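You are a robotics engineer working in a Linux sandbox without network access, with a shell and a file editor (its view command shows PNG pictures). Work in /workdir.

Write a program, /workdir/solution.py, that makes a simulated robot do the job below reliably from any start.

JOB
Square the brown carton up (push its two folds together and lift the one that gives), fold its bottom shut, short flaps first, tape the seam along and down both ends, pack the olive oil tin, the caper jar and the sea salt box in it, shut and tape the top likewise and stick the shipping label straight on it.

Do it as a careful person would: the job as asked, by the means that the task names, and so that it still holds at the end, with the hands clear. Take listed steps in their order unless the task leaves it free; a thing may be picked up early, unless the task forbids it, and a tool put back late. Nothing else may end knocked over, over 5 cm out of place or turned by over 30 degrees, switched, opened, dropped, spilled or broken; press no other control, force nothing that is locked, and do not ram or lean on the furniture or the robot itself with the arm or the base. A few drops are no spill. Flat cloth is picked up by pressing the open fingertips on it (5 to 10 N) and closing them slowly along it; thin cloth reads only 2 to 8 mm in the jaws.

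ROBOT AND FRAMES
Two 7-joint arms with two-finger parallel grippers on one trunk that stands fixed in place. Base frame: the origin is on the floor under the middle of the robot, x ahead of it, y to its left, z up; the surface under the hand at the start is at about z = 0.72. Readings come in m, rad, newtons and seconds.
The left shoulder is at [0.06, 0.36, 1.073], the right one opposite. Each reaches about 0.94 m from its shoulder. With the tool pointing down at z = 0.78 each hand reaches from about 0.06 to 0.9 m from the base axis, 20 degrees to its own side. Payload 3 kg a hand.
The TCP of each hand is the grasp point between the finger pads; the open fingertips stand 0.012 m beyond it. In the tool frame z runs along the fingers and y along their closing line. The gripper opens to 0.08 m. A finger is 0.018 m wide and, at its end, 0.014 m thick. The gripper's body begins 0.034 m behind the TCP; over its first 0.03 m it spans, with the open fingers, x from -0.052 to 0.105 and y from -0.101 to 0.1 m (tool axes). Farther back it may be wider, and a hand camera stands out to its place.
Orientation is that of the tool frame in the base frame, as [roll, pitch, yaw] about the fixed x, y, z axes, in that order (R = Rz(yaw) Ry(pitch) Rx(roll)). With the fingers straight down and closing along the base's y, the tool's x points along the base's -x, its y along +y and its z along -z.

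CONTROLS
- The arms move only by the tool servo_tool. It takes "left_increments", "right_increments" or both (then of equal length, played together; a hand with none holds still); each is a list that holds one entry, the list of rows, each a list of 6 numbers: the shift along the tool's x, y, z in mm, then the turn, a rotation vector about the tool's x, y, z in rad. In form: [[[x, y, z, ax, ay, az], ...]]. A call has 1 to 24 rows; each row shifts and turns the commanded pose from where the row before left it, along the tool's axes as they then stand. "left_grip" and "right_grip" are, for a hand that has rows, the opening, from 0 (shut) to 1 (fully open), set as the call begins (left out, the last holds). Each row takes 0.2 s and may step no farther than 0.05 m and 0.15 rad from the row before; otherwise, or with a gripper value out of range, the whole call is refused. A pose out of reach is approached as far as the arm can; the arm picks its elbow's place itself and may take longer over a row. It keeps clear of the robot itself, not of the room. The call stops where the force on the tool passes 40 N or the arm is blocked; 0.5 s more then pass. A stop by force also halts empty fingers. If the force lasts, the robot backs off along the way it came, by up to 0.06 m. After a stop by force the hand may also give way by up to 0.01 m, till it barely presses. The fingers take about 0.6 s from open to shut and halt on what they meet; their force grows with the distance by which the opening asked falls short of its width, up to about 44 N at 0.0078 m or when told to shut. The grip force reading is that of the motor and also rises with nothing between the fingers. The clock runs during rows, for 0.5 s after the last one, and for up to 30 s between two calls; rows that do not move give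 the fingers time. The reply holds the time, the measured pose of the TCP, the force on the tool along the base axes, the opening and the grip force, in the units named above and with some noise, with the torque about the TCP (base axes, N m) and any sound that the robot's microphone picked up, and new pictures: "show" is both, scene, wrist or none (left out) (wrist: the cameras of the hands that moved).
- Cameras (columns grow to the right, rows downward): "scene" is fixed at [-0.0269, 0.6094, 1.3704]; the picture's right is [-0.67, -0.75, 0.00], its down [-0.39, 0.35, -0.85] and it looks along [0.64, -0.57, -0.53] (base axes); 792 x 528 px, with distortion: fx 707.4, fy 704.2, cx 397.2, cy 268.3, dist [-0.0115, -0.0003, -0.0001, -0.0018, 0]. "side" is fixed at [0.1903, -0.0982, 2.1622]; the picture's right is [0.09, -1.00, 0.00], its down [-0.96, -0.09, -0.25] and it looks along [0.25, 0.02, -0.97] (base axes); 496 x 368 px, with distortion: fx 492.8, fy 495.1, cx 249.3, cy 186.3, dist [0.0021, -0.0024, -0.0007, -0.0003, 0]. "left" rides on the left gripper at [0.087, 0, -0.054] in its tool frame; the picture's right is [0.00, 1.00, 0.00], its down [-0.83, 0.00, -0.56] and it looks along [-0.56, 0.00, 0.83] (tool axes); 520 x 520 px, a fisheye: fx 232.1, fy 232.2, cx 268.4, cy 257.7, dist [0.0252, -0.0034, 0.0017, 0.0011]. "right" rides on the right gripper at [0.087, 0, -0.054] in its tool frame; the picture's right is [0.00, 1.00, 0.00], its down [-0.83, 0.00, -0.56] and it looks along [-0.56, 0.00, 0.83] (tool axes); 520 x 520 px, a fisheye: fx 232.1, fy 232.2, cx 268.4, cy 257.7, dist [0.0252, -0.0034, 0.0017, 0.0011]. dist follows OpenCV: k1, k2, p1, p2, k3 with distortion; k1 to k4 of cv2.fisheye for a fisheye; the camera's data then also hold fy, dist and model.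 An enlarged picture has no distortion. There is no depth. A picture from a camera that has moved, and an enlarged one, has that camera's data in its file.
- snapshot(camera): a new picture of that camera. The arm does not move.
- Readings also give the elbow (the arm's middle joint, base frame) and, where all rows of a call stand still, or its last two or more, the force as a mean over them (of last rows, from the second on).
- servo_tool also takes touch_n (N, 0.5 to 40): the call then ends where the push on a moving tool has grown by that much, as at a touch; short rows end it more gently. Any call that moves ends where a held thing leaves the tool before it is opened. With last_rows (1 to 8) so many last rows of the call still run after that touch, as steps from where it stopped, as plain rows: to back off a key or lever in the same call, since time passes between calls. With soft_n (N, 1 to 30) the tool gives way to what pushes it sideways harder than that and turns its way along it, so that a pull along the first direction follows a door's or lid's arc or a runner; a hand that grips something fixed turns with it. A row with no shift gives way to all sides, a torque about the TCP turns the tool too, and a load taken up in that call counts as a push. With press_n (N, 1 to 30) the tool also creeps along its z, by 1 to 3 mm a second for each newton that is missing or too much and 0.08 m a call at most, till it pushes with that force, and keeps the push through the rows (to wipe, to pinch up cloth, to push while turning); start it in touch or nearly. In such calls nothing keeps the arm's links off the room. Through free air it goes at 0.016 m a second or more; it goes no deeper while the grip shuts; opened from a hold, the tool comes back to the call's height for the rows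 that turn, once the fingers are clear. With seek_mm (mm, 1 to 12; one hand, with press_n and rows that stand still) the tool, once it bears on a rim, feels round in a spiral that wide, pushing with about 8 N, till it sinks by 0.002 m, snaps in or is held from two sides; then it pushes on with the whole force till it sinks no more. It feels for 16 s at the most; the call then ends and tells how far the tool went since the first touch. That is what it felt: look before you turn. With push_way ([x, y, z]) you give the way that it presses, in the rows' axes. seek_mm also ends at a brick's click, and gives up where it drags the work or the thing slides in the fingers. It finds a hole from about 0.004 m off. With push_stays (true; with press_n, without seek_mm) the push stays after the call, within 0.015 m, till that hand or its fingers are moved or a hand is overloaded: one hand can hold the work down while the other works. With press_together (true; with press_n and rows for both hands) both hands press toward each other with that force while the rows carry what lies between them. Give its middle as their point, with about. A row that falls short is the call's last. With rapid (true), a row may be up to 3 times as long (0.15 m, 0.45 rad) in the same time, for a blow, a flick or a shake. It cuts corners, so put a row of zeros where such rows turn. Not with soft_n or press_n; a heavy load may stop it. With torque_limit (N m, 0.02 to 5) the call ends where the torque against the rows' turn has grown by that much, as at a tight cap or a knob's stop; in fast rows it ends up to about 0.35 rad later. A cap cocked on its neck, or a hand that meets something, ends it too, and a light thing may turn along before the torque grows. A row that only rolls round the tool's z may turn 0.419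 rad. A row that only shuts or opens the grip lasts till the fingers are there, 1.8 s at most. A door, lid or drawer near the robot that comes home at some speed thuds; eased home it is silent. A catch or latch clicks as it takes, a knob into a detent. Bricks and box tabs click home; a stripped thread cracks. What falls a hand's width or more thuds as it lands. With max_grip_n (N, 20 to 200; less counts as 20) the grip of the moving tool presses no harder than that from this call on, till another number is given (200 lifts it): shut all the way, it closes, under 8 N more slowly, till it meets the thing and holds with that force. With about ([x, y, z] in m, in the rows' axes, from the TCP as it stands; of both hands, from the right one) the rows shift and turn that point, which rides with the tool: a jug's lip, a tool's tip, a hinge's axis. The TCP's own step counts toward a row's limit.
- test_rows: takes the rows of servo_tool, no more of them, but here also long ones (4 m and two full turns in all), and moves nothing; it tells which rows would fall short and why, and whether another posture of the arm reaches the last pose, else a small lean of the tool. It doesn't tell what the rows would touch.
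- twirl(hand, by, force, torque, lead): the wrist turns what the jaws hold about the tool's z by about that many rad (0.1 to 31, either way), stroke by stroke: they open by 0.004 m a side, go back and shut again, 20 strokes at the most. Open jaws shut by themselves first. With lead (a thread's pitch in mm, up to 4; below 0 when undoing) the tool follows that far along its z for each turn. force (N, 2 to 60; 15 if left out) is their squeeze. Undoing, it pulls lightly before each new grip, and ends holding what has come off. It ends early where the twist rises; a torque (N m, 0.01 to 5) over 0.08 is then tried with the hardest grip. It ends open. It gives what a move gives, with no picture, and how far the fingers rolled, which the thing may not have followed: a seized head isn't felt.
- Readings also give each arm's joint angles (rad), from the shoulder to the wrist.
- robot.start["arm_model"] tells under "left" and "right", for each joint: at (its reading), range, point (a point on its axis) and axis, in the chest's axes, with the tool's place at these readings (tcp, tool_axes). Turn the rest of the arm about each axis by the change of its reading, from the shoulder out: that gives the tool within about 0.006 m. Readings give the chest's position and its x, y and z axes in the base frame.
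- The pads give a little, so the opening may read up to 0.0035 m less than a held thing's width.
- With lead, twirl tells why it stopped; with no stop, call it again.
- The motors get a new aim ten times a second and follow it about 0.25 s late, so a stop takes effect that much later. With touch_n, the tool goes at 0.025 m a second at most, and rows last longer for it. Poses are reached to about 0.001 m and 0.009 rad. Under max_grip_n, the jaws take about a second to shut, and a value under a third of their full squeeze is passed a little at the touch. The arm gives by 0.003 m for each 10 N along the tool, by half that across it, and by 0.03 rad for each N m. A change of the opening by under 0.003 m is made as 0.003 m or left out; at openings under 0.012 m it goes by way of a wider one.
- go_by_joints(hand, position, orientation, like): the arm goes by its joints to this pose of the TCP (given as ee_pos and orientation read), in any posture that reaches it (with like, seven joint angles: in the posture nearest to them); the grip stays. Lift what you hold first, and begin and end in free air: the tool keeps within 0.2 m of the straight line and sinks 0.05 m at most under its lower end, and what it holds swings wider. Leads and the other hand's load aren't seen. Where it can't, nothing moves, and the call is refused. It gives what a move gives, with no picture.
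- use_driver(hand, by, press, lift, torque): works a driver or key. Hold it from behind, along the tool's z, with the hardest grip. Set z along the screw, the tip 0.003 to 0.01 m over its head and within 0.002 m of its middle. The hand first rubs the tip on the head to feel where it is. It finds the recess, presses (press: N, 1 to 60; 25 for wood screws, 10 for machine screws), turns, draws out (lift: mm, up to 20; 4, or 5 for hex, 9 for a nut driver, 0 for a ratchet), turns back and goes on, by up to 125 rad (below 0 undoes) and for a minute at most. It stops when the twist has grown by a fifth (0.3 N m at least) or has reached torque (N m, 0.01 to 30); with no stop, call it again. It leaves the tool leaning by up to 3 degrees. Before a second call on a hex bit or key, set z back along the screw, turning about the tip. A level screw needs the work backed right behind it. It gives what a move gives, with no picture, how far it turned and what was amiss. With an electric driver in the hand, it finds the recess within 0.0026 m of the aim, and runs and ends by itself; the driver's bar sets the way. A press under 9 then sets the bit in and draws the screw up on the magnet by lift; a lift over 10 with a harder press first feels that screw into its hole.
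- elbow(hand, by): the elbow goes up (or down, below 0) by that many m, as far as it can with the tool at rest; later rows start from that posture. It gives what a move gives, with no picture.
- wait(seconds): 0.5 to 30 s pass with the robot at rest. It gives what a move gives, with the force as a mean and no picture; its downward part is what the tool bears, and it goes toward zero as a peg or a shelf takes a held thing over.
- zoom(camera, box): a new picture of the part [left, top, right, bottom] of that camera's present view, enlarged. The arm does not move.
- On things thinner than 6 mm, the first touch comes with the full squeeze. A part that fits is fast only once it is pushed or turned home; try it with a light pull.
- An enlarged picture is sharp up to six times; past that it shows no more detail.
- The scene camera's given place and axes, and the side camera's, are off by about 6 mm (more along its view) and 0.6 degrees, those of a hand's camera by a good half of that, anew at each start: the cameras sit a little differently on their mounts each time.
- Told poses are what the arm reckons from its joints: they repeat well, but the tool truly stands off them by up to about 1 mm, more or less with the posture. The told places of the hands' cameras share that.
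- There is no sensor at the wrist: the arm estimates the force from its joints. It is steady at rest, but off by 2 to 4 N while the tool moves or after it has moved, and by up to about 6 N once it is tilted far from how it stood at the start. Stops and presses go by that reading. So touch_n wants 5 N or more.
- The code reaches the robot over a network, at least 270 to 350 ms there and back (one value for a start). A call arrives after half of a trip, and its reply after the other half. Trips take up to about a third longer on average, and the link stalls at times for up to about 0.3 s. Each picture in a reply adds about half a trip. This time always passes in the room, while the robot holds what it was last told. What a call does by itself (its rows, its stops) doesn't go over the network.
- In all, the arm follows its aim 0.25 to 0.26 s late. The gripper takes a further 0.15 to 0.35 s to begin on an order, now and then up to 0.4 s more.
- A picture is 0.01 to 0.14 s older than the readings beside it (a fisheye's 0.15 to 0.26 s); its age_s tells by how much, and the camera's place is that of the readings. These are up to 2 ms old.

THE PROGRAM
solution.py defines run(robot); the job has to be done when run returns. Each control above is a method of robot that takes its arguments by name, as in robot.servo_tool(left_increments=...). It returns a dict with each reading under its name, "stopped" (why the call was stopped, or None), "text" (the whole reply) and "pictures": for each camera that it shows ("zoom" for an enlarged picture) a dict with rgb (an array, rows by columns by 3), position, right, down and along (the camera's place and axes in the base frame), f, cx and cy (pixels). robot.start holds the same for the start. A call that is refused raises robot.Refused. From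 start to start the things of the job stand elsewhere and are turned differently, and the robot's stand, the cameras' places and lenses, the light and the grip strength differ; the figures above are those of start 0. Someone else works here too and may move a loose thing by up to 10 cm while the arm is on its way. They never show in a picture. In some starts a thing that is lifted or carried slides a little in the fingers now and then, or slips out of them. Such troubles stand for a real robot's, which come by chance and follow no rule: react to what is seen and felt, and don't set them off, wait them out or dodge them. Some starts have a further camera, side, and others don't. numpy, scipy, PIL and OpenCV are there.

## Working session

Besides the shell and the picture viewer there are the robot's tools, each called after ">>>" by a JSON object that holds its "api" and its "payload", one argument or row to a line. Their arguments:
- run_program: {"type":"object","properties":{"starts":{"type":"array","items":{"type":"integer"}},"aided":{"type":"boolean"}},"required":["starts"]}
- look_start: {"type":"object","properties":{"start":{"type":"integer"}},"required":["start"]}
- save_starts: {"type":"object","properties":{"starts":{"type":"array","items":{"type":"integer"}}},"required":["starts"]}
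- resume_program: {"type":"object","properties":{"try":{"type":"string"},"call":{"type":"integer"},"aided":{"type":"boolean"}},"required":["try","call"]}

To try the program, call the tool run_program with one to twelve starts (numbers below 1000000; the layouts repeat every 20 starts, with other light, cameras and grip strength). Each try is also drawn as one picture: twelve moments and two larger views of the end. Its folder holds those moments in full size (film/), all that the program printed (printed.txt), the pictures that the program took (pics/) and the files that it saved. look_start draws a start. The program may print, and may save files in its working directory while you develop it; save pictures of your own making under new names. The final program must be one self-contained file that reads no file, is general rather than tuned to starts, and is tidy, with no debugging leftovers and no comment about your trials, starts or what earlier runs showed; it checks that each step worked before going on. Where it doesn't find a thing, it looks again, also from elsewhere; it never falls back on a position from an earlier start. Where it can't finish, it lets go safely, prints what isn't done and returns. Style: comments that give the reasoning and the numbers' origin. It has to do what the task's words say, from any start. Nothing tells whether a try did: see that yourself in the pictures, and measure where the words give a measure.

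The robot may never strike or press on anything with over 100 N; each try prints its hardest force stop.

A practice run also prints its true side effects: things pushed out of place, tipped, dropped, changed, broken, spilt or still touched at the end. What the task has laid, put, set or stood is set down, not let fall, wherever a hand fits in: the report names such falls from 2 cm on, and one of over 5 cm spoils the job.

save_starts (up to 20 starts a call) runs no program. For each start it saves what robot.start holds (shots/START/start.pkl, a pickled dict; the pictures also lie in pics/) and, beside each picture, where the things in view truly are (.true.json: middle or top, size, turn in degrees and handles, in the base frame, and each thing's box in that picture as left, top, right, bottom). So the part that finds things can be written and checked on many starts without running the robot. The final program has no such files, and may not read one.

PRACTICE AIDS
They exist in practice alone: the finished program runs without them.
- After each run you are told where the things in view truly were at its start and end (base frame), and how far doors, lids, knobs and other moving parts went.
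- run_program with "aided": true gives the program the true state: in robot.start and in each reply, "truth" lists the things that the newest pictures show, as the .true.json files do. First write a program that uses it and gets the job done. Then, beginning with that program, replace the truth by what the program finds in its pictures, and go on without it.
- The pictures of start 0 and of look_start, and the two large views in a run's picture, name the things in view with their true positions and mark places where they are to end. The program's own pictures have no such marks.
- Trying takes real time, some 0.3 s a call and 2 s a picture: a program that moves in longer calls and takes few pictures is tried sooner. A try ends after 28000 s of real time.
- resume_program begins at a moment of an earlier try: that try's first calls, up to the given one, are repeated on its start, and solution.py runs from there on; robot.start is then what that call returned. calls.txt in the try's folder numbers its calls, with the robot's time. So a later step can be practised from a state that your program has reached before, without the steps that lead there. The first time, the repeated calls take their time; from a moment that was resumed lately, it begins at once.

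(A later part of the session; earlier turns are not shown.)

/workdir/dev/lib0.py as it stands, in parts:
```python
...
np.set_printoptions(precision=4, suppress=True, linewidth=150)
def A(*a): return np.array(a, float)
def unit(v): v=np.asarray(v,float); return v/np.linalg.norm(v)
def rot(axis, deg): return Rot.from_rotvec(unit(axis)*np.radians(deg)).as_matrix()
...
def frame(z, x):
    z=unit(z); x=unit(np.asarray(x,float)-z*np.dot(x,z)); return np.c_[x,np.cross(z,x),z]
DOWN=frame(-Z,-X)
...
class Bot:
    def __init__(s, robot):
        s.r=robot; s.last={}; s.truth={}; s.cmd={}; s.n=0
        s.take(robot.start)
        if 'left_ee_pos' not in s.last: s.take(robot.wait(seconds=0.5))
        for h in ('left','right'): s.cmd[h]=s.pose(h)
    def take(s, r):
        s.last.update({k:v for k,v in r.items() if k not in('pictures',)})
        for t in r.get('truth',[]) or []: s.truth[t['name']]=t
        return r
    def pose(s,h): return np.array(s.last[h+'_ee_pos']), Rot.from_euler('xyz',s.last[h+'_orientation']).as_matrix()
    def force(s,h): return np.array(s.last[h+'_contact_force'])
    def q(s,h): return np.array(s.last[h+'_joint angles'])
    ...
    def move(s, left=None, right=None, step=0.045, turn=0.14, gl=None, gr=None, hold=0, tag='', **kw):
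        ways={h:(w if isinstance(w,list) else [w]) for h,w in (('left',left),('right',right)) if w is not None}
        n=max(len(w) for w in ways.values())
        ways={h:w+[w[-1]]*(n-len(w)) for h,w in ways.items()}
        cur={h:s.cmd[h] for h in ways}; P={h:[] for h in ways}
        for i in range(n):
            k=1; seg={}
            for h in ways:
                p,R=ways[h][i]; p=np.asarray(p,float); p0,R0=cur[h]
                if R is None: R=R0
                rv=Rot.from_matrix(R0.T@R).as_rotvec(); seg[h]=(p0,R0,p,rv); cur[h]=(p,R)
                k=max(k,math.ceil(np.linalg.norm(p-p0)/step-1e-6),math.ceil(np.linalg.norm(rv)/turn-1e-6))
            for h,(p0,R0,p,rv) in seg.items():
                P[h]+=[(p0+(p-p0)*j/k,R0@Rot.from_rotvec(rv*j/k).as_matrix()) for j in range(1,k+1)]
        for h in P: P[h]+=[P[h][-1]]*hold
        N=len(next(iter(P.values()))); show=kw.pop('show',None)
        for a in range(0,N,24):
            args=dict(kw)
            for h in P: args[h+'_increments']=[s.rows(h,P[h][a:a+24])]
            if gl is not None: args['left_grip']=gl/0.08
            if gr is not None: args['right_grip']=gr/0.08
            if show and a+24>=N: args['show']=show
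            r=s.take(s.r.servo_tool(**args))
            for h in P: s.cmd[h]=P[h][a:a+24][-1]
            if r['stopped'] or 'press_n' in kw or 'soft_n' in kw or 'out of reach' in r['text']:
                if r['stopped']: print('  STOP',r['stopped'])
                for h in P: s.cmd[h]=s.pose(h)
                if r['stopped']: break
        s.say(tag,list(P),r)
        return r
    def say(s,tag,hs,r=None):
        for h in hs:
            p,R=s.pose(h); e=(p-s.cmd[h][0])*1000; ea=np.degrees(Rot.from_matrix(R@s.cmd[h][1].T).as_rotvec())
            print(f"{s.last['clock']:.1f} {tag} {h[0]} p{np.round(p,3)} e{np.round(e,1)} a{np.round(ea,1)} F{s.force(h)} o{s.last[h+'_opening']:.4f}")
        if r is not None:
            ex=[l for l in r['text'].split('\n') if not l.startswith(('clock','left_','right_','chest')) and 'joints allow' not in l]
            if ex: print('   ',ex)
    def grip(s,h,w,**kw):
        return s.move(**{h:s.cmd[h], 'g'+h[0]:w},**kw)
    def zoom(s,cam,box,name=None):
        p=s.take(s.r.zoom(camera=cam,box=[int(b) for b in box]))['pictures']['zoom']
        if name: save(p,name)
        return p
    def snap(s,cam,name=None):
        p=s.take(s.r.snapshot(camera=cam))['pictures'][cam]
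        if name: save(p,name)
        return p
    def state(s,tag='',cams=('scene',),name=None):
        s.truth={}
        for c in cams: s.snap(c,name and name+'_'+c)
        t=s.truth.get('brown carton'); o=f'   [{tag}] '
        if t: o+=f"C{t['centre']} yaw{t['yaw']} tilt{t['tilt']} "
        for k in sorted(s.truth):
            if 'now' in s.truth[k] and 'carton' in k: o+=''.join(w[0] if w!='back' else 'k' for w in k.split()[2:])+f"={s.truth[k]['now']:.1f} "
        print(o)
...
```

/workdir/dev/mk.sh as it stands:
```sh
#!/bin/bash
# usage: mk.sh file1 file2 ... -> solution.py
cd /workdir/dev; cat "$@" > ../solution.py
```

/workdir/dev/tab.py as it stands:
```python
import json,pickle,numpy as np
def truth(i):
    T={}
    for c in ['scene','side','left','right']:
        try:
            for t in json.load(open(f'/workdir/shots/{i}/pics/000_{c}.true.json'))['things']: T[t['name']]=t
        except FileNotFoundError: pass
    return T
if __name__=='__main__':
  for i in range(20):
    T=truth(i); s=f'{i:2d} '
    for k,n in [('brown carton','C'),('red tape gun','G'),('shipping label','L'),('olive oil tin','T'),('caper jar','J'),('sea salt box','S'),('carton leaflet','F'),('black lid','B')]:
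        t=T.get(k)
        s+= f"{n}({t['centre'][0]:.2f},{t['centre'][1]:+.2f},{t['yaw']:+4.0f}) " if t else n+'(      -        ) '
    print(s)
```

```bash
cd /workdir; d=$(ls -d runs/* | tail -1); grep -v "above\|down\|out \|  [lr] p" $d/printed.txt | cut -c1-125 | sed 's/ kbf=[-0-9.]*//;s/ ktf=[-0-9.]*//;s/ o0.0.*//'
```

```text
1.9 over r p[ 0.518 -0.194  0.76 ] e[-0.1  0.6  0.3] a[-0.  -0.1  0. ] F[-1.2 -3.2  1.9]
  STOP stopped in row 3 (right hand): the force on the tool passed its limit at 73 N (the readings are from after the stop); 
3.2 touch r p[ 0.517 -0.194  0.744] e[0. 0. 0.] a[0. 0. 0.] F[ 0.  -0.5  3.1]
    ['stops so far: 1, the hardest at 73 N', 'stopped in row 3 (right hand): the force on the tool passed its limit at 73 N (
5.2 slide r p[ 0.518 -0.135  0.745] e[ 0.3 -0.2  0.1] a[-0.1  0.  -0.1] F[-0.5 -1.6  1.2]
    ['stops so far: 1, the hardest at 73 N']
6.5 up r p[ 0.518 -0.135  0.824] e[ 0.2 -0.2 -0.1] a[-0.  -0.1 -0.1] F[ 0.5 -1.6  0.2]
    ['stops so far: 1, the hardest at 73 N']
   [slid] C[0.518, -0.124, 0.722] yaw-90.0 tilt0 kw=178.0 fbf=0.0 ftf=0.0 lbf=0.0 ltf=0.0 lw=2.0 rbf=-0.0 rw=
CONFIG 0 0.001 0 0.001
    ['stops so far: 1, the hardest at 73 N']
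    ['stops so far: 1, the hardest at 73 N']
14.5 0.005 0 l p[ 0.519 -0.01   0.733] e[1.3 4.7 0.4] a[ 0.3  0.3 -0. ] F[-0.3 11.2  3.9]
14.5 0.005 0 r p[ 0.519 -0.378  0.733] e[ 0.8 -5.1  0.3] a[-0.1  0.  -0.2] F[ -0.8 -14.5   2. ]
    ['stops so far: 1, the hardest at 73 N']
   [] C[0.518, -0.124, 0.722] yaw-90.0 tilt0 kw=178.0 ftf=0.0 lbf=0.0 ltf=0.0 lw=2.0 rbf=-0.0 rw=2.0 
16.8 0.01 0 l p[ 0.52  -0.01   0.733] e[1.8 9.6 0.4] a[0.7 0.3 0. ] F[-2.7 23.9 11.4]
16.8 0.01 0 r p[ 0.518 -0.378  0.734] e[ 0.3 -9.9  0.7] a[-0.4  0.  -0.3] F[  0.  -26.1   1.2]
    ['stops so far: 1, the hardest at 73 N']
   [] C[0.519, -0.124, 0.722] yaw-90.0 tilt0 kw=177.8 ftf=0.0 lbf=0.0 ltf=0.0 lw=2.2 rbf=-0.0 rw=2.2 
19.2 0.015 0 l p[ 0.521 -0.01   0.734] e[ 2.7 14.5  0.5] a[ 1.2  0.4 -0.1] F[-2.9 34.4  9.7]
19.2 0.015 0 r p[ 0.518 -0.378  0.734] e[  0.4 -14.7   0.6] a[-0.6  0.1 -0.5] F[  0.8 -38.7   1.5]
    ['stops so far: 1, the hardest at 73 N']
   [] C[0.519, -0.124, 0.722] yaw-90.0 tilt0 kw=177.9 ftf=0.0 lbf=0.0 ltf=0.0 lw=2.1 rbf=-0.0 rw=2.1 
21.3 0.015 0.004 l p[ 0.521 -0.01   0.733] e[ 3.  14.6  0.4] a[ 1.2  0.5 -0.1] F[-0.8 33.9 10.5]
21.3 0.015 0.004 r p[ 0.519 -0.377  0.738] e[  0.7 -14.3   0.7] a[-0.6 -0.  -0.4] F[ -0.9 -36.6   3.2]
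    ['stops so far: 1, the hardest at 73 N']
   [] C[0.52, -0.124, 0.722] yaw-90.0 tilt0 kw=176.1 ftf=0.0 lbf=0.0 ltf=0.0 lw=3.9 rbf=-0.0 rtf=-0.0 rw=3.9 
23.6 0.015 0.01 l p[ 0.521 -0.01   0.733] e[ 3.2 14.6  0.3] a[ 1.1  0.6 -0.1] F[-1.4 34.4 12.4]
23.6 0.015 0.01 r p[ 0.519 -0.377  0.745] e[  1.2 -13.7   1.9] a[-0.5 -0.  -0.4] F[  0.1 -36.2   2.5]
    ['stops so far: 1, the hardest at 73 N']
   [] C[0.52, -0.124, 0.722] yaw-90.0 tilt0 kw=173.2 ftf=0.0 lbf=0.0 ltf=0.0 lw=6.8 rbf=-0.0 rtf=-0.0 rw=6.8 
26.6 0.016 0.02 l p[ 0.521 -0.01   0.733] e[ 3.2 15.6  0.1] a[1.1 0.7 0. ] F[-0.6 37.3  9.6]
26.6 0.016 0.02 r p[ 0.519 -0.375  0.755] e[  1.  -13.4   2.4] a[-0.5 -0.  -0.5] F[ -0.8 -35.9   4.7]
    ['stops so far: 1, the hardest at 73 N']
   [] C[0.52, -0.124, 0.722] yaw-90.0 tilt0 kw=166.7 ftf=0.0 lbf=0.0 ltf=0.0 lw=13.4 rbf=-0.0 rw=13.4 
    ['stops so far: 1, the hardest at 73 N']
    ['stops so far: 1, the hardest at 73 N']
   [] C[0.518, -0.125, 0.722] yaw-90.0 tilt0 kw=178.0 lbf=0.0 ltf=0.0 lw=2.0 rbf=-0.0 rtf=-0.0 rw=2.0 
CONFIG 8 0.003 8 0.009
    ['stops so far: 1, the hardest at 73 N']
    ['stops so far: 1, the hardest at 73 N']
36.7 0.005 0 l p[ 0.52  -0.011  0.734] e[1.6 3.8 0.6] a[ 0.4 -0.   0.1] F[ 1.3 12.2  2.7]
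36.7 0.005 0 r p[ 0.519 -0.38   0.74 ] e[ 0.7 -4.8  0.5] a[-0.3  0.1 -0.2] F[ -2.4 -13.7   0.6]
    ['stops so far: 1, the hardest at 73 N']
   [] C[0.519, -0.125, 0.722] yaw-90.0 tilt0 kw=177.7 fbf=0.1 ftf=0.0 lbf=0.0 ltf=0.0 lw=2.3 rbf=-0.0 
39.0 0.01 0 l p[ 0.52  -0.01   0.734] e[2.  8.9 0.6] a[ 0.9  0.1 -0. ] F[-0.5 24.1  5. ]
39.0 0.01 0 r p[ 0.519 -0.38   0.741] e[ 1.1 -9.3  1. ] a[-0.7  0.  -0.3] F[ -0.5 -25.5   1.2]
    ['stops so far: 1, the hardest at 73 N']
   [] C[0.519, -0.125, 0.722] yaw-90.0 tilt0 kw=177.5 fbf=0.1 ftf=0.0 lbf=0.0 ltf=0.0 lw=2.5 rbf=-0.0 
41.3 0.015 0 l p[ 0.521 -0.01   0.734] e[ 2.8 14.1  0.5] a[ 1.2  0.1 -0. ] F[-1.7 35.3  9.2]
41.3 0.015 0 r p[ 0.519 -0.379  0.741] e[  1.3 -13.8   1.5] a[-1.  -0.  -0.4] F[ -0.2 -37.    1.8]
    ['stops so far: 1, the hardest at 73 N']
   [] C[0.52, -0.125, 0.722] yaw-90.0 tilt0 kw=177.3 fbf=0.1 ftf=0.0 lbf=0.0 ltf=0.0 lw=2.7 rbf=-0.0 
43.5 0.015 0.004 l p[ 0.521 -0.01   0.734] e[ 3.3 14.2  0.4] a[ 1.2  0.2 -0.1] F[ 1.8 34.6  6.9]
43.5 0.015 0.004 r p[ 0.519 -0.379  0.746] e[  1.2 -13.6   2. ] a[-1.  -0.  -0.4] F[ -0.8 -39.2   1.7]
    ['stops so far: 1, the hardest at 73 N']
   [] C[0.521, -0.125, 0.722] yaw-90.0 tilt0 kw=175.5 fbf=0.1 ftf=0.0 lbf=0.0 ltf=0.0 lw=4.5 rbf=-0.0 
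45.8 0.015 0.01 l p[ 0.522 -0.01   0.734] e[ 3.7 14.1  0.4] a[ 1.2  0.2 -0. ] F[ 1.3 35.8 10. ]
45.8 0.015 0.01 r p[ 0.519 -0.378  0.752] e[  1.1 -12.9   2.5] a[-0.9 -0.1 -0.4] F[ -0.5 -37.6   3.3]
    ['stops so far: 1, the hardest at 73 N']
   [] C[0.521, -0.125, 0.722] yaw-90.0 tilt0 kw=172.7 fbf=0.1 ftf=0.0 lbf=0.0 ltf=0.0 lw=7.3 rbf=-0.0 
48.7 0.016 0.02 l p[ 0.522 -0.01   0.734] e[ 3.8 15.   0.4] a[ 1.2  0.2 -0. ] F[ 0.1 36.5  7.6]
48.7 0.016 0.02 r p[ 0.52  -0.377  0.763] e[  2.4 -12.4   3.4] a[-0.8 -0.1 -0.3] F[ -0.6 -33.4   5.1]
    ['stops so far: 1, the hardest at 73 N']
   [] C[0.521, -0.125, 0.722] yaw-90.0 tilt0 kw=168.2 ftf=0.0 lbf=0.0 ltf=0.0 lw=11.8 rbf=-0.0 rw=11.8 
    ['stops so far: 1, the hardest at 73 N']
    ['stops so far: 1, the hardest at 73 N']
   [] C[0.518, -0.125, 0.722] yaw-90.0 tilt0 kw=178.0 lbf=0.0 ltf=0.0 lw=2.0 rbf=-0.0 rtf=-0.0 rw=2.0 
CONFIG 8 0.001 0 0.0095
    ['stops so far: 1, the hardest at 73 N']
    ['stops so far: 1, the hardest at 73 N']
59.2 0.005 0 l p[ 0.519 -0.011  0.733] e[1.3 3.1 1.2] a[ 0.6 -0.   0.1] F[ 1.5 14.5  6.7]
59.2 0.005 0 r p[ 0.518 -0.38   0.742] e[ 0.  -6.2  0. ] a[-0.5  0.  -0.2] F[  0.4 -18.3   2.1]
    ['stops so far: 1, the hardest at 73 N']
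   [] C[0.52, -0.126, 0.722] yaw-90.0 tilt0 kw=177.9 lbf=0.0 ltf=0.0 lw=2.1 rbf=-0.0 rtf=-0.0 rw=2.1 
61.5 0.01 0 l p[ 0.52  -0.011  0.733] e[1.6 8.2 1.2] a[0.9 0.1 0.1] F[-0.2 27.8 12.9]
61.5 0.01 0 r p[ 0.518 -0.38   0.742] e[  0.1 -10.8   0.1] a[-0.8  0.  -0.3] F[ -1.1 -31.1   4. ]
    ['stops so far: 1, the hardest at 73 N']
   [] C[0.52, -0.126, 0.722] yaw-90.0 tilt0 kw=177.8 lbf=0.0 ltf=0.0 lw=2.2 rbf=-0.0 rtf=-0.0 rw=2.2 
  STOP stopped in row 4 (left hand): the force on the tool passed its limit at 44 N (the readings are from after the stop); t
63.6 0.015 0 l p[ 0.52  -0.011  0.733] e[0. 0. 0.] a[0. 0. 0.] F[1.8 1.4 2.2]
63.6 0.015 0 r p[ 0.518 -0.38   0.742] e[0. 0. 0.] a[0. 0. 0.] F[-1.3 -4.8  1.5]
    ['stops so far: 2, the hardest at 73 N', 'stopped in row 4 (left hand): the force on the tool passed its limit at 44 N (t
   [] C[0.52, -0.126, 0.722] yaw-90.0 tilt0 kw=178.0 fbf=0.2 lbf=0.0 ltf=0.0 lw=2.0 rbf=-0.0 rtf=-0.0 rw=2.0 
67.2 0.015 0.004 l p[ 0.521 -0.01   0.733] e[ 3.3 14.   1.2] a[ 1.   0.1 -0. ] F[ 0.  33.3 12. ]
67.2 0.015 0.004 r p[ 0.519 -0.378  0.747] e[  1.1 -14.4   1.4] a[-1.1  0.  -0.4] F[ -1.1 -39.    3.2]
    ['stops so far: 2, the hardest at 73 N']
   [] C[0.521, -0.125, 0.722] yaw-90.0 tilt0 kw=175.9 lbf=0.0 ltf=0.0 lw=4.1 rbf=-0.0 rtf=-0.0 rw=4.1 
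69.5 0.015 0.01 l p[ 0.521 -0.01   0.733] e[ 3.4 14.   1.2] a[ 1.   0.1 -0. ] F[ 0.1 32.9 11.8]
69.5 0.015 0.01 r p[ 0.519 -0.378  0.753] e[  0.8 -14.    1.4] a[-1.  -0.  -0.4] F[ -0.2 -36.7   4.7]
    ['stops so far: 2, the hardest at 73 N']
   [] C[0.521, -0.125, 0.722] yaw-90.0 tilt0 kw=173.5 lbf=0.0 ltf=0.0 lw=6.5 rbf=-0.0 rtf=-0.0 rw=6.5 
72.5 0.016 0.02 l p[ 0.521 -0.01   0.733] e[ 3.4 14.9  1.2] a[1.1 0.1 0.1] F[-0.2 35.6 12.6]
72.5 0.016 0.02 r p[ 0.519 -0.376  0.764] e[  1.1 -13.3   2.7] a[-0.9 -0.  -0.4] F[ -2.6 -37.2   4.5]
    ['stops so far: 2, the hardest at 73 N']
   [] C[0.521, -0.125, 0.722] yaw-90.0 tilt0 kw=168.9 lbf=0.0 ltf=0.0 lw=11.1 rbf=-0.0 rtf=-0.0 rw=11.1 
    ['stops so far: 2, the hardest at 73 N']
    ['stops so far: 2, the hardest at 73 N']
   [] C[0.52, -0.125, 0.722] yaw-90.0 tilt0 kw=178.0 lbf=0.0 ltf=0.0 lw=2.0 rbf=-0.0 rtf=-0.0 rw=2.0 
CONFIG 8 0.003 8 0.007
    ['stops so far: 2, the hardest at 73 N']
    ['stops so far: 2, the hardest at 73 N']
84.4 0.005 0 l p[ 0.522 -0.008  0.733] e[ 1.5  6.3 -0.7] a[0.4 0.2 0. ] F[ 1.3 14.   0.8]
84.4 0.005 0 r p[ 0.521 -0.379  0.738] e[ 1.  -3.4  0.4] a[-0.3 -0.  -0.3] F[ -0.1 -15.8   1.1]
    ['stops so far: 2, the hardest at 73 N']
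   [] C[0.52, -0.124, 0.722] yaw-90.0 tilt0 kw=178.0 fbf=0.2 ftf=0.1 lbf=0.0 ltf=0.0 lw=2.0 rbf=-0.0 
86.7 0.01 0 l p[ 0.522 -0.009  0.733] e[ 2.5 10.8 -0.6] a[ 0.9  0.2 -0. ] F[ 2.1 25.7  3.4]
86.7 0.01 0 r p[ 0.522 -0.379  0.739] e[ 1.5 -8.2  1.2] a[-0.6 -0.  -0.4] F[  0.1 -26.7   1.1]
    ['stops so far: 2, the hardest at 73 N']
   [] C[0.521, -0.124, 0.722] yaw-90.0 tilt0 kw=177.8 fbf=0.2 ftf=0.1 lbf=0.0 ltf=0.0 lw=2.2 rbf=-0.0 
89.1 0.015 0 l p[ 0.523 -0.009  0.733] e[ 3.  15.7 -0.6] a[ 1.1  0.2 -0. ] F[ 0.1 35.8  5.3]
89.1 0.015 0 r p[ 0.522 -0.379  0.739] e[  1.8 -13.1   1.5] a[-0.9 -0.  -0.5] F[ -0.8 -38.    1.2]
    ['stops so far: 2, the hardest at 73 N']
   [] C[0.521, -0.124, 0.722] yaw-90.0 tilt0 kw=177.7 fbf=0.2 ftf=0.1 lbf=0.0 ltf=0.0 lw=2.3 rbf=-0.0 
  STOP stopped in row 4 (right hand): the force on the tool passed its limit at 40 N (the readings are from after the stop); 
91.7 0.015 0.004 l p[ 0.523 -0.009  0.733] e[0. 0. 0.] a[0. 0. 0.] F[ 1.2 -1.5 -0.6]
91.7 0.015 0.004 r p[ 0.522 -0.378  0.744] e[0. 0. 0.] a[0. 0. 0.] F[ 0.  -2.4 -0.1]
    ['stops so far: 3, the hardest at 73 N', 'stopped in row 4 (right hand): the force on the tool passed its limit at 40 N (
   [] C[0.522, -0.125, 0.722] yaw-90.0 tilt0 kw=178.0 lbf=0.0 ltf=0.0 lw=2.0 rbf=-0.0 rtf=-0.0 rw=2.0 
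95.0 0.015 0.01 l p[ 0.52  -0.024  0.733] e[-0.3  0.7 -0.3] a[ 0.  -0.1  0.1] F[ 1.5 -2.7  0.7]
95.0 0.015 0.01 r p[ 0.52  -0.366  0.748] e[ 0.  -0.3  0.1] a[0.2 0.2 0.1] F[-0.1 -0.6  2.2]
    ['stops so far: 3, the hardest at 73 N']
   [] C[0.521, -0.139, 0.722] yaw-90.0 tilt0 kw=178.0 lbf=0.0 ltf=0.0 lw=2.0 rbf=-0.0 rtf=-0.0 rw=2.0 
97.9 0.016 0.02 l p[ 0.52  -0.025  0.733] e[ 0.4  0.7 -0.3] a[ 0.  -0.1  0. ] F[ 0.8 -2.3  0.4]
97.9 0.016 0.02 r p[ 0.52  -0.365  0.757] e[-0.2 -0.6 -0.5] a[0.2 0.2 0.1] F[-0.8 -1.8  0.7]
    ['stops so far: 3, the hardest at 73 N']
   [] C[0.521, -0.14, 0.722] yaw-90.0 tilt0 kw=178.0 lbf=0.0 ltf=0.0 lw=2.0 rbf=-0.0 rtf=-0.0 rw=2.0 
    ['stops so far: 3, the hardest at 73 N']
    ['stops so far: 3, the hardest at 73 N']
   [] C[0.521, -0.142, 0.722] yaw-90.0 tilt0 kw=178.0 lbf=0.0 ltf=0.0 lw=2.0 rbf=0.0 rtf=0.0 rw=2.0 
```

```bash
cd /workdir; python3 - <<'E'
s=open('dev/lib0.py').read()
s=s.replace("def A(*a)","""_LOG=[]
def print(*a):
    if not _LOG: _LOG.append(open('log.txt','w'))
    _LOG[0].write(' '.join(str(x) for x in a)+'\\n'); _LOG[0].flush()
def A(*a)""")
s=s.replace("""if r['stopped']: print('  STOP',r['stopped'])""","""if r['stopped']: print('  STOP',r['stopped'][:95])""")
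s=s.replace("'chest')) and","'chest','stop')) and")
s=s.replace("        s.say(tag,list(P),r)\n","        s.say(tag,list(P) if tag else [],r)\n")
s=s.replace("""print(f"{s.last['clock']:.1f} {tag} {h[0]} p{np.round(p,3)} e{np.round(e,1)} a{np.round(ea,1)} F{s.force(h)} o{s.last[h+'_opening']:.4f}")""",
"""print(f"#{s.n} {tag} {h[0]} p{fm(p*1000,0)} e{fm(e,0)} a{np.linalg.norm(ea):.1f} F{fm(s.force(h),1)} o{s.last[h+'_opening']*1000:.1f}")""")
s=s.replace("def unit(v)","def fm(v,k=0): return '('+','.join(f'{x:.{k}f}' for x in v)+')'\ndef unit(v)")
s=s.replace("s.cmd={}; s.n=0","s.cmd={}; s.n=-1")
s=s.replace("""        s.last.update({k""","""        s.n+=1
        s.last.update({k""")
s=s.replace("""o+=f"C{t['centre']} yaw""","""o+=f"C{fm(np.array(t['centre'])*1000)} yaw""")
s=s.replace("""if 'now' in s.truth[k] and 'carton' in k: o+=""","""if 'now' in s.truth[k] and 'carton' in k and abs(s.truth[k]['now'])>0.5: o+=""")
open('dev/lib0.py','w').write(s)
E
cat > dev/L <<'E'
#!/bin/bash
d=$(ls -d /workdir/runs/* | sort -V | tail -1); echo $d; cat $d/log.txt | cut -c1-${1:-200}; tail -5 $d/printed.txt 2>/dev/null
E
cat > dev/M <<'E'
#!/usr/bin/env python3
"""M cols width names... : montage of pictures of the last run -> /tmp/a.jpg"""
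import sys,glob,cv2,numpy as np,os,re
ds=sorted(glob.glob('/workdir/runs/*'),key=lambda d:int(os.path.basename(d).split('_')[0]))
d=ds[-1]; a=sys.argv[1:]
if a[0].startswith('@'): d=[x for x in ds if int(os.path.basename(x).split('_')[0])==int(a[0][1:])][0]; a=a[1:]
n,w=int(a[0]),int(a[1]); fs=[]
for p in a[2:]: fs+=sorted(glob.glob(os.path.join(d,p+'.png')))
ims=[]
for f in fs:
    i=cv2.imread(f); i=cv2.resize(i,(w,int(w*i.shape[0]/i.shape[1])),interpolation=cv2.INTER_AREA)
    cv2.putText(i,os.path.basename(f)[:-4],(4,16),0,0.5,(0,255,255),1,cv2.LINE_AA); ims.append(i)
rows=[]
for k in range(0,len(ims),n):
    r=ims[k:k+n]; h=max(i.shape[0] for i in r)
    r=np.hstack([np.pad(i,((0,h-i.shape[0]),(0,0),(0,0))) for i in r]); rows.append(np.pad(r,((0,0),(0,n*w-r.shape[1]),(0,0))))
cv2.imwrite('/tmp/a.jpg',np.vstack(rows),[1,90])
E
chmod +x dev/L dev/M
cat > dev/e3.py <<'E'
T=0.72
def run(robot):
    b=Bot(robot)
    c=np.array(b.truth['brown carton']['centre']); c[2]=T
    mid=c+A(0,-0.07,0)
    b.move(right=(mid+A(0,0,0.035),DOWN))
    b.move(right=(mid+A(0,0,0.0225),DOWN),tag='touch',step=0.002,hold=3)
    p=b.cmd['right'][0]
    b.move(right=(p+A(0,0.05,0),DOWN),step=0.01,tag='slide')
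    b.move(right=(p+A(0,0.05,0.08),DOWN))
    b.state('slid')
    def corner(side,lean,pt):
        R=rot(X,-side*lean)@frame(-Z,side*Y)
        return pt-R@A(-0.009,0,0.012),R
    for (ll,lh,rl,rh,d) in [(0,0.001,0,0.001,0.005),(0,0.001,0,0.001,0.008),(0,0.001,0,0.001,0.011),(8,0.003,8,0.009,0.005),(8,0.003,8,0.009,0.008),(8,0.003,8,0.009,0.011),(0,0.001,0,0.001,0.014)]:
        print('CONFIG',ll,lh,rl,rh,d)
        c=np.array(b.truth['brown carton']['centre']); c[2]=T
        L=lambda d,z=0: corner(1,ll,c+A(0,0.105-d,lh+z)); R=lambda d,z=0: corner(-1,rl,c+A(0,-0.245+d,rh+z))
        b.move(left=L(-0.01,0.03),right=R(-0.01,0.03),gl=0.05,gr=0.05)
        b.move(left=L(-0.01),right=R(-0.01),step=0.01)
        b.move(left=L(d),right=R(d),step=0.002,hold=2)
        b.move(left=L(d),right=R(d,0.015),step=0.002,hold=2,tag='lift')
        b.state()
        if d==0.014: break
        b.move(left=L(d),right=R(d),step=0.003)
        b.move(left=L(-0.01),right=R(-0.01),step=0.005)
        b.move(left=L(-0.01,0.03),right=R(-0.01,0.03))
        b.state()
    def pre(a): return np.interp(a,[8,14,25,60],[0.014,0.006,0.003,0.002])
    def RR(a): 
        r=np.radians(a); return R(pre(a)+0.14*(1-np.cos(r))-0.004*np.sin(r),0.14*np.sin(r)-0.005)
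    a0=8
    for a in (20,40,60):
        xs=np.arange(a0+2,a+0.1,2)
        b.move(left=[L(pre(x)) for x in xs],right=[RR(x) for x in xs],hold=2,tag=f'arc{a}'); a0=a
        b.state(str(a),name=f'a{a}')
    xs=np.arange(58,15,-2)
    b.move(right=[(RR(x)[0]+A(0,-(60-x)*0.0005,0),RR(x)[1]) for x in xs],tag='rel')
    b.state('released',name='rel')
    b.take(robot.wait(seconds=10))
    b.state('later')
E
dev/mk.sh lib0.py e3.py
```

```text
(no output)
```

>>> {"api": "run_program", "payload": {
  "starts": [5],
  "aided": true
}}

```text
start 5: the program ran to its end; ended at 132 s after 74 calls; force stops 0; side effects: none; picture: runs/006_start5/film.png
truly, at the start (base frame, m): brown carton middle [0.518, -0.125, 0.722], turned -90.0 degrees; olive oil tin middle [0.422, 0.16, 0.74], turned -38.0 degrees; brown carton inside top [0.473, -0.125, 0.793], turned -90.0 degrees; caper jar middle [0.596, 0.136, 0.753], turned -19.0 degrees; sea salt box middle [0.755, 0.088, 0.74], turned -99.0 degrees; shipping label middle [0.743, -0.045, 0.795], turned -90.0 degrees; brown carton back top flap middle [0.604, -0.265, 0.731], turned to 0.0 degrees (shut 90.0, open 0.0); brown carton back wall middle [0.518, -0.265, 0.731], turned to 178.0 degrees (shut 90.0, open 0.0); brown carton front top flap middle [0.604, -0.125, 0.722], turned to 0.0 degrees (shut 90.0, open 0.0); green lid middle [0.513, 0.265, 0.732], turned -90.0 degrees; brown carton right top flap middle [0.6, -0.3, 0.724], turned to -0.0 degrees (shut 90.0, open 0.0); brown carton left top flap middle [0.6, -0.09, 0.728], turned to 0.0 degrees (shut 90.0, open 0.0); blue lid middle [0.598, 0.265, 0.732], turned -90.0 degrees; brown carton right wall middle [0.518, -0.3, 0.724], turned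 to 2.0 degrees (shut 90.0, open 0.0); brown carton left wall middle [0.518, -0.09, 0.728], turned to 2.0 degrees (shut 90.0, open 0.0); black lid middle [0.428, 0.265, 0.732], turned -90.0 degrees
truly, at the end (base frame, m): brown carton middle [0.524, -0.08, 0.722], turned -90.0 degrees; olive oil tin middle [0.422, 0.16, 0.74], turned -38.0 degrees; brown carton inside top [0.479, -0.08, 0.793], turned -90.0 degrees; caper jar middle [0.596, 0.136, 0.753], turned -19.0 degrees; sea salt box middle [0.755, 0.088, 0.74], turned -99.0 degrees; shipping label middle [0.743, -0.045, 0.795], turned -90.0 degrees; brown carton left wall middle [0.524, -0.039, 0.752], turned to 22.6 degrees (shut 90.0, open 0.0); brown carton right wall middle [0.524, -0.251, 0.749], turned to 22.6 degrees (shut 90.0, open 0.0); brown carton left top flap middle [0.606, -0.039, 0.752], turned to 0.0 degrees (shut 90.0, open 0.0); brown carton left bottom flap middle [0.441, -0.039, 0.752], turned to 0.0 degrees (shut 90.0, open 0.0); brown carton right bottom flap middle [0.442, -0.251, 0.749], turned to -0.0 degrees (shut 90.0, open 0.0); brown carton right top flap middle [0.607, -0.25, 0.749], turned to -0.0 degrees (shut 90.0, open 0.0); brown carton back wall middle [0.524, -0.209, 0.779], turned to 157.4 degrees (shut 90.0, open 0.0); red tape gun middle [0.552, -0.476, 0.749], turned 10.0 degrees; brown carton front top flap middle [0.61, -0.08, 0.722], turned to 0.0 degrees (shut 90.0, open 0.0); brown carton front bottom flap middle [0.437, -0.08, 0.722], turned to 0.1 degrees (shut 90.0, open 0.0)
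truly, parts that move: brown carton back top flap turns from 90 (shut) to 0 (open) degrees: 0 at the start, 0 to 0 on the way, 0 at the end; brown carton back wall turns from 90 (shut) to 0 (open) degrees: 178 at the start, 120 to 178 on the way, 157.4 at the end; brown carton front top flap turns from 90 (shut) to 0 (open) degrees: 0 at the start, 0 to 0 on the way, 0 at the end; brown carton right top flap turns from 90 (shut) to 0 (open) degrees: -0 at the start, -0 to -0 on the way, -0 at the end; brown carton left top flap turns from 90 (shut) to 0 (open) degrees: 0 at the start, 0 to 0 on the way, 0 at the end; brown carton right wall turns from 90 (shut) to 0 (open) degrees: 2 at the start, 2 to 60 on the way, 22.6 at the end; brown carton left wall turns from 90 (shut) to 0 (open) degrees: 2 at the start, 2 to 60 on the way, 22.6 at the end; brown carton back bottom flap turns from 90 (shut) to 0 (open) degrees: 0 at the start, 0 to 0 on the way, 0 at the end
```

```bash
cd /workdir; dev/L
```

```text
/workdir/runs/006_start5
#2 touch r p(517,-195,744) e(-1,0,2) a0.2 F(-2.0,-0.5,5.6) o80.0
#3 slide r p(519,-145,744) e(1,0,2) a0.4 F(0.3,-3.0,5.2) o80.0
   [slid] C(523,-80,722) yaw-92.0 tilt0 kw=178.0 lw=2.0 rw=2.0 
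CONFIG 0 0.001 0 0.001 0.005
#9 lift l p(523,34,733) e(0,5,0) a0.8 F(1.0,11.3,4.1) o50.2
#9 lift r p(524,-333,748) e(1,-4,-0) a0.8 F(0.7,-13.6,1.3) o49.9
   [] C(524,-79,726) yaw-91.0 tilt2 kw=178.0 lw=2.0 rw=2.0 
   [] C(524,-80,722) yaw-91.0 tilt0 kw=178.0 lw=2.0 rw=2.0 
CONFIG 0 0.001 0 0.001 0.008
#18 lift l p(525,34,733) e(1,8,0) a0.7 F(-1.3,18.4,5.2) o50.2
#18 lift r p(524,-333,748) e(0,-7,0) a0.7 F(-0.5,-18.7,0.4) o50.2
   [] C(525,-80,725) yaw-90.0 tilt2 kw=177.6 lw=2.4 rw=2.4 
   [] C(525,-80,722) yaw-90.0 tilt0 kw=178.0 lw=2.0 rw=2.0 
CONFIG 0 0.001 0 0.001 0.011
#27 lift l p(526,34,734) e(1,11,1) a0.9 F(-0.7,25.2,4.3) o50.2
#27 lift r p(525,-332,748) e(0,-9,1) a0.7 F(-0.4,-25.7,1.8) o49.9
   [] C(526,-79,722) yaw-90.0 tilt0 kw=171.8 lw=8.2 rw=8.2 
   [] C(524,-80,722) yaw-90.0 tilt0 kw=178.0 lw=2.0 rw=2.0 
CONFIG 8 0.003 8 0.009 0.005
#36 lift l p(525,35,734) e(1,5,0) a0.3 F(0.5,10.1,3.4) o49.9
#36 lift r p(525,-334,756) e(1,-4,1) a0.3 F(-1.4,-12.0,-0.3) o49.9
   [] C(525,-80,725) yaw-90.0 tilt2 kw=175.3 lw=4.7 rw=4.7 
   [] C(524,-79,722) yaw-90.0 tilt0 kw=178.0 lw=2.0 rw=2.0 
CONFIG 8 0.003 8 0.009 0.008
#45 lift l p(526,37,733) e(2,8,-0) a0.7 F(0.9,18.3,4.0) o49.9
#45 lift r p(525,-332,756) e(1,-5,1) a0.4 F(-0.6,-19.9,2.0) o49.9
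   [] C(524,-79,722) yaw-90.0 tilt0 kw=171.0 lw=9.0 rw=9.0 
   [] C(524,-78,722) yaw-90.0 tilt0 kw=178.0 lw=2.0 rw=2.0 
CONFIG 8 0.003 8 0.009 0.011
#54 lift l p(526,38,733) e(2,11,-1) a1.0 F(1.1,25.8,6.1) o50.2
#54 lift r p(525,-331,756) e(1,-8,2) a0.5 F(0.1,-23.0,3.1) o49.9
   [] C(524,-77,722) yaw-90.0 tilt0 kw=170.9 lw=9.1 rw=9.1 
   [] C(524,-77,722) yaw-90.0 tilt0 kw=178.0 lw=2.0 rw=2.0 
CONFIG 0 0.001 0 0.001 0.014
#63 lift l p(526,38,732) e(2,15,-1) a1.1 F(2.3,33.0,6.3) o49.9
#63 lift r p(524,-328,749) e(0,-11,1) a0.8 F(-0.8,-34.6,4.9) o49.9
   [] C(524,-76,722) yaw-90.0 tilt0 kw=171.5 lw=8.6 rw=8.5 
#65 arc20 l p(525,38,732) e(1,5,-1) a0.4 F(2.3,11.1,2.5) o49.9
#65 arc20 r p(524,-323,777) e(-0,-3,1) a0.3 F(-1.3,-14.1,4.2) o49.9
   [20] C(524,-77,722) yaw-90.0 tilt0 kw=159.2 lw=20.8 rw=20.8 
#67 arc40 l p(525,38,732) e(1,3,-1) a0.4 F(2.5,4.7,-0.2) o49.9
#67 arc40 r p(525,-299,820) e(1,-1,2) a0.4 F(-0.9,-8.9,4.8) o49.9
   [40] C(524,-78,722) yaw-90.0 tilt0 kw=138.7 lw=41.3 rw=41.3 
#69 arc60 l p(526,42,736) e(2,7,3) a2.2 F(-0.3,18.0,11.1) o49.9
#69 arc60 r p(524,-267,850) e(-1,-5,1) a0.4 F(-3.1,-17.2,0.1) o49.9
   [60] C(525,-80,722) yaw-90.0 tilt0 kw=120.0 lw=60.0 rw=60.0 
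#71 rel r p(524,-341,766) e(0,2,-0) a0.3 F(-0.4,-1.2,2.8) o49.9
   [released] C(524,-80,722) yaw-90.0 tilt0 kw=157.4 lw=22.6 
   [later] C(524,-80,722) yaw-90.0 tilt0 kw=157.4 lw=22.6 
```

```bash
cd /workdir
cat > dev/e4.py <<'E'
T=0.72
def run(robot):
    b=Bot(robot)
    def gs(tag,name=None):
        b.truth={}; b.snap('scene',name); t=b.truth.get('red tape gun')
        if not t: b.snap('right'); t=b.truth.get('red tape gun')
        p,R=b.pose('right')
        if t: print(tag,'gun in tool',fm(R.T@(np.array(t['centre'])-p)*1000),fm(R.T@(np.array(t['handles'][0])-p)*1000),t['yaw'],t['tilt'],fm(b.q('right'),2))
    t=b.truth['red tape gun']; G=rot(Z,t['yaw']); o=np.array(t['handles'][0])+G@A(0.007,0,0)
    Tg=A(0.03,0,0.002); Rg=DOWN
    p=o+G@Tg; R=G@Rg
    b.move(right=(p+A(0,0,0.1),R),gr=0.05); b.move(right=(p,R),step=0.02); 
    b.grip('right',0,hold=3,tag='grip'); gs('gripped')
    b.move(right=(p+A(0,0,0.05),R),step=0.01,hold=3,tag='lift'); gs('lifted','lift')
    b.move(right=(p+A(0,0,0.25),R),step=0.03)
    ROLLER=A(0.222,-0.0336,0)
    G0=np.c_[-Z,X,-Y]
    def gun(P,lean):
        Gw=rot(Y,-lean)@G0
        return P+Gw@(Tg-ROLLER),Gw@Rg
    c=np.array(b.truth['brown carton']['centre']) if 'brown carton' in b.truth else A(0.476,-0.036,0.722)
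    P=A(c[0]+0.09,c[1]-0.16,T+0.013+0.012)
    b.move(right=gun(P+A(0,0,0.1),20),step=0.03,turn=0.1,hold=3,tag='work'); gs('work','work')
    b.move(right=gun(P+A(0,0,0.02),20),step=0.02,hold=3,tag='near')
    b.move(right=gun(P-A(0,0,0.015),20),step=0.002,touch_n=5,tag='touch'); gs('touch','touch')
    print('roller',b.pose('right')[0]-(gun(P,20)[0]))
    dz=(b.pose('right')[0]-(gun(P,20)[0]))[2]-0.002; P=P+A(0,0,dz)
    for k,d in enumerate([0,0.02,0.06,0.12]):
        b.move(right=gun(P-A(d,0,0),20),step=0.005,hold=3,tag=f'roll{d}'); gs('roll',f'roll{k}')
    b.zoom('right',[160,60,370,270],'w0')
    b.move(right=gun(P-A(d,0,-0.03),20),step=0.005,hold=3,tag=f'up'); gs('up','up')
    b.zoom('right',[160,60,370,270],'w1')
E
dev/mk.sh lib0.py e4.py
```

```text
(no output)
```

>>> {"api": "run_program", "payload": {
  "starts": [6],
  "aided": true
}}

```text
start 6: the program ran to its end; ended at 42 s after 24 calls; force stops 0; side effects: order gun is still touched; picture: runs/007_start6/film.png
truly, at the start (base frame, m): brown carton middle [0.476, -0.036, 0.722], turned -91.0 degrees; olive oil tin middle [0.474, 0.214, 0.74], turned -140.0 degrees; brown carton inside top [0.431, -0.035, 0.793], turned -91.0 degrees; caper jar middle [0.593, 0.118, 0.753], turned 103.0 degrees; sea salt box middle [0.72, 0.187, 0.74], turned 168.0 degrees; shipping label middle [0.716, -0.039, 0.795], turned -111.0 degrees; brown carton back top flap middle [0.561, -0.177, 0.731], turned to 0.0 degrees (shut 90.0, open 0.0); brown carton right top flap middle [0.556, -0.212, 0.724], turned to -0.0 degrees (shut 90.0, open 0.0); red tape gun middle [0.54, -0.366, 0.749], turned 9.0 degrees; green lid middle [0.513, 0.365, 0.732], turned -90.0 degrees; brown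 carton back wall middle [0.474, -0.176, 0.731], turned to 178.0 degrees (shut 90.0, open 0.0); blue lid middle [0.598, 0.365, 0.732], turned -90.0 degrees; label feeder middle [0.74, -0.048, 0.757], turned -111.0 degrees; black lid middle [0.428, 0.365, 0.732], turned -90.0 degrees; oregano pot middle [0.513, 0.44, 0.743], turned -90.0 degrees; brown carton right wall middle [0.474, -0.211, 0.724], turned to 2.0 degrees (shut 90.0, open 0.0)
truly, at the end (base frame, m): brown carton middle [0.476, -0.036, 0.722], turned -91.0 degrees; olive oil tin middle [0.474, 0.214, 0.74], turned -140.0 degrees; brown carton inside top [0.431, -0.035, 0.793], turned -91.0 degrees; caper jar middle [0.593, 0.118, 0.753], turned 103.0 degrees; sea salt box middle [0.72, 0.187, 0.74], turned 168.0 degrees; shipping label middle [0.716, -0.039, 0.795], turned -111.0 degrees; red tape gun middle [0.448, -0.197, 0.921], turned 0.0 degrees; brown carton back bottom flap middle [0.388, -0.174, 0.731], turned to 0.0 degrees (shut 90.0, open 0.0); brown carton right bottom flap middle [0.391, -0.21, 0.724], turned to 0.0 degrees (shut 90.0, open 0.0); brown carton back wall middle [0.474, -0.176, 0.731], turned to 178.0 degrees (shut 90.0, open 0.0); brown carton back top flap middle [0.561, -0.177, 0.73], turned to 0.4 degrees (shut 90.0, open 0.0); brown carton front bottom flap middle [0.39, -0.035, 0.722], turned to -0.0 degrees (shut 90.0, open 0.0); brown carton left bottom flap middle [0.394, 0.0, 0.728], turned to 0.0 degrees (shut 90.0, open 0.0); brown carton left wall middle [0.476, -0.001, 0.728], turned to 2.0 degrees (shut 90.0, open 0.0); brown carton front top flap middle [0.562, -0.037, 0.722], turned to -0.0 degrees (shut 90.0, open 0.0); green lid middle [0.513, 0.365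, 0.732], turned -90.0 degrees
truly, parts that move: brown carton back top flap turns from 90 (shut) to 0 (open) degrees: 0 at the start, 0 to 0.5 on the way, 0.4 at the end; brown carton right top flap turns from 90 (shut) to 0 (open) degrees: -0 at the start, -0 to -0 on the way, 0 at the end; brown carton back wall turns from 90 (shut) to 0 (open) degrees: 178 at the start, 178 to 178 on the way, 178 at the end; brown carton right wall turns from 90 (shut) to 0 (open) degrees: 2 at the start, 2 to 2 on the way, 2 at the end; brown carton right bottom flap turns from 90 (shut) to 0 (open) degrees: -0 at the start, -0 to -0 on the way, 0 at the end; brown carton back bottom flap turns from 90 (shut) to 0 (open) degrees: 0 at the start, 0 to 0 on the way, 0 at the end; brown carton front top flap turns from 90 (shut) to 0 (open) degrees: 0 at the start, 0 to 0 on the way, -0 at the end; brown carton left top flap turns from 90 (shut) to 0 (open) degrees: 0 at the start, 0 to 0 on the way, 0 at the end
```

```bash
cd /workdir; dev/L; dev/M 3 600 lift work touch roll3 up w1
```

```text
/workdir/runs/007_start6
#3 grip r p(486,-392,751) e(-0,-0,0) a0.3 F(0.1,-1.5,0.4) o22.1
gripped gun in tool (-57,18,2) (36,-0,2) 9.0 0 (-0.04,0.42,-0.02,2.58,0.05,0.15,-0.27)
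#5 lift r p(486,-392,801) e(-1,-0,0) a0.4 F(0.0,-0.8,-3.6) o22.1
lifted gun in tool (-58,18,2) (36,0,3) 9.0 0 (-0.03,0.26,-0.04,2.62,0.04,0.27,-0.27)
#8 work r p(532,-198,1037) e(0,0,-0) a0.2 F(1.3,-3.3,-2.5) o22.1
work gun in tool (-57,17,2) (36,0,2) -1.0 90 (-0.03,0.16,-0.08,2.35,1.49,1.65,0.27)
#10 near r p(532,-198,957) e(-0,0,0) a0.3 F(2.0,-1.6,-2.3) o22.1
  STOP stopped in row 11 (right hand): the force on the tool changed by as much as was asked; the comm
#11 touch r p(531,-198,941) e(0,0,0) a0.0 F(2.9,-1.9,-1.4) o22.1
touch gun in tool (-57,17,2) (36,0,3) -1.0 90 (-0.04,0.39,-0.07,2.31,1.49,1.63,0.09)
roller [-0.0007  0.0001  0.0042]
#13 roll0 r p(533,-198,940) e(1,-0,1) a0.6 F(2.7,-1.7,4.6) o22.1
roll gun in tool (-57,18,2) (36,0,2) 0.0 90 (-0.04,0.41,-0.07,2.30,1.49,1.64,0.08)
#15 roll0.02 r p(513,-198,940) e(1,0,1) a0.9 F(5.0,-3.6,5.3) o22.1
roll gun in tool (-57,18,2) (36,0,2) 0.0 90 (-0.04,0.37,-0.07,2.36,1.49,1.64,0.04)
#17 roll0.06 r p(473,-198,940) e(1,-0,1) a0.8 F(3.1,-2.7,4.8) o22.1
roll gun in tool (-57,17,2) (36,0,2) 0.0 90 (-0.05,0.30,-0.07,2.48,1.47,1.64,-0.00)
#19 roll0.12 r p(412,-198,940) e(1,-1,1) a1.1 F(4.6,-3.4,6.1) o22.1
roll gun in tool (-57,17,2) (36,1,3) 0.0 90 (-0.06,0.19,-0.08,2.66,1.44,1.63,-0.08)
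#22 up r p(411,-199,968) e(-1,-1,-1) a0.2 F(3.6,-2.6,-3.5) o22.1
up gun in tool (-57,18,2) (36,-0,3) 0.0 90 (-0.06,0.09,-0.08,2.69,1.44,1.63,0.01)
```

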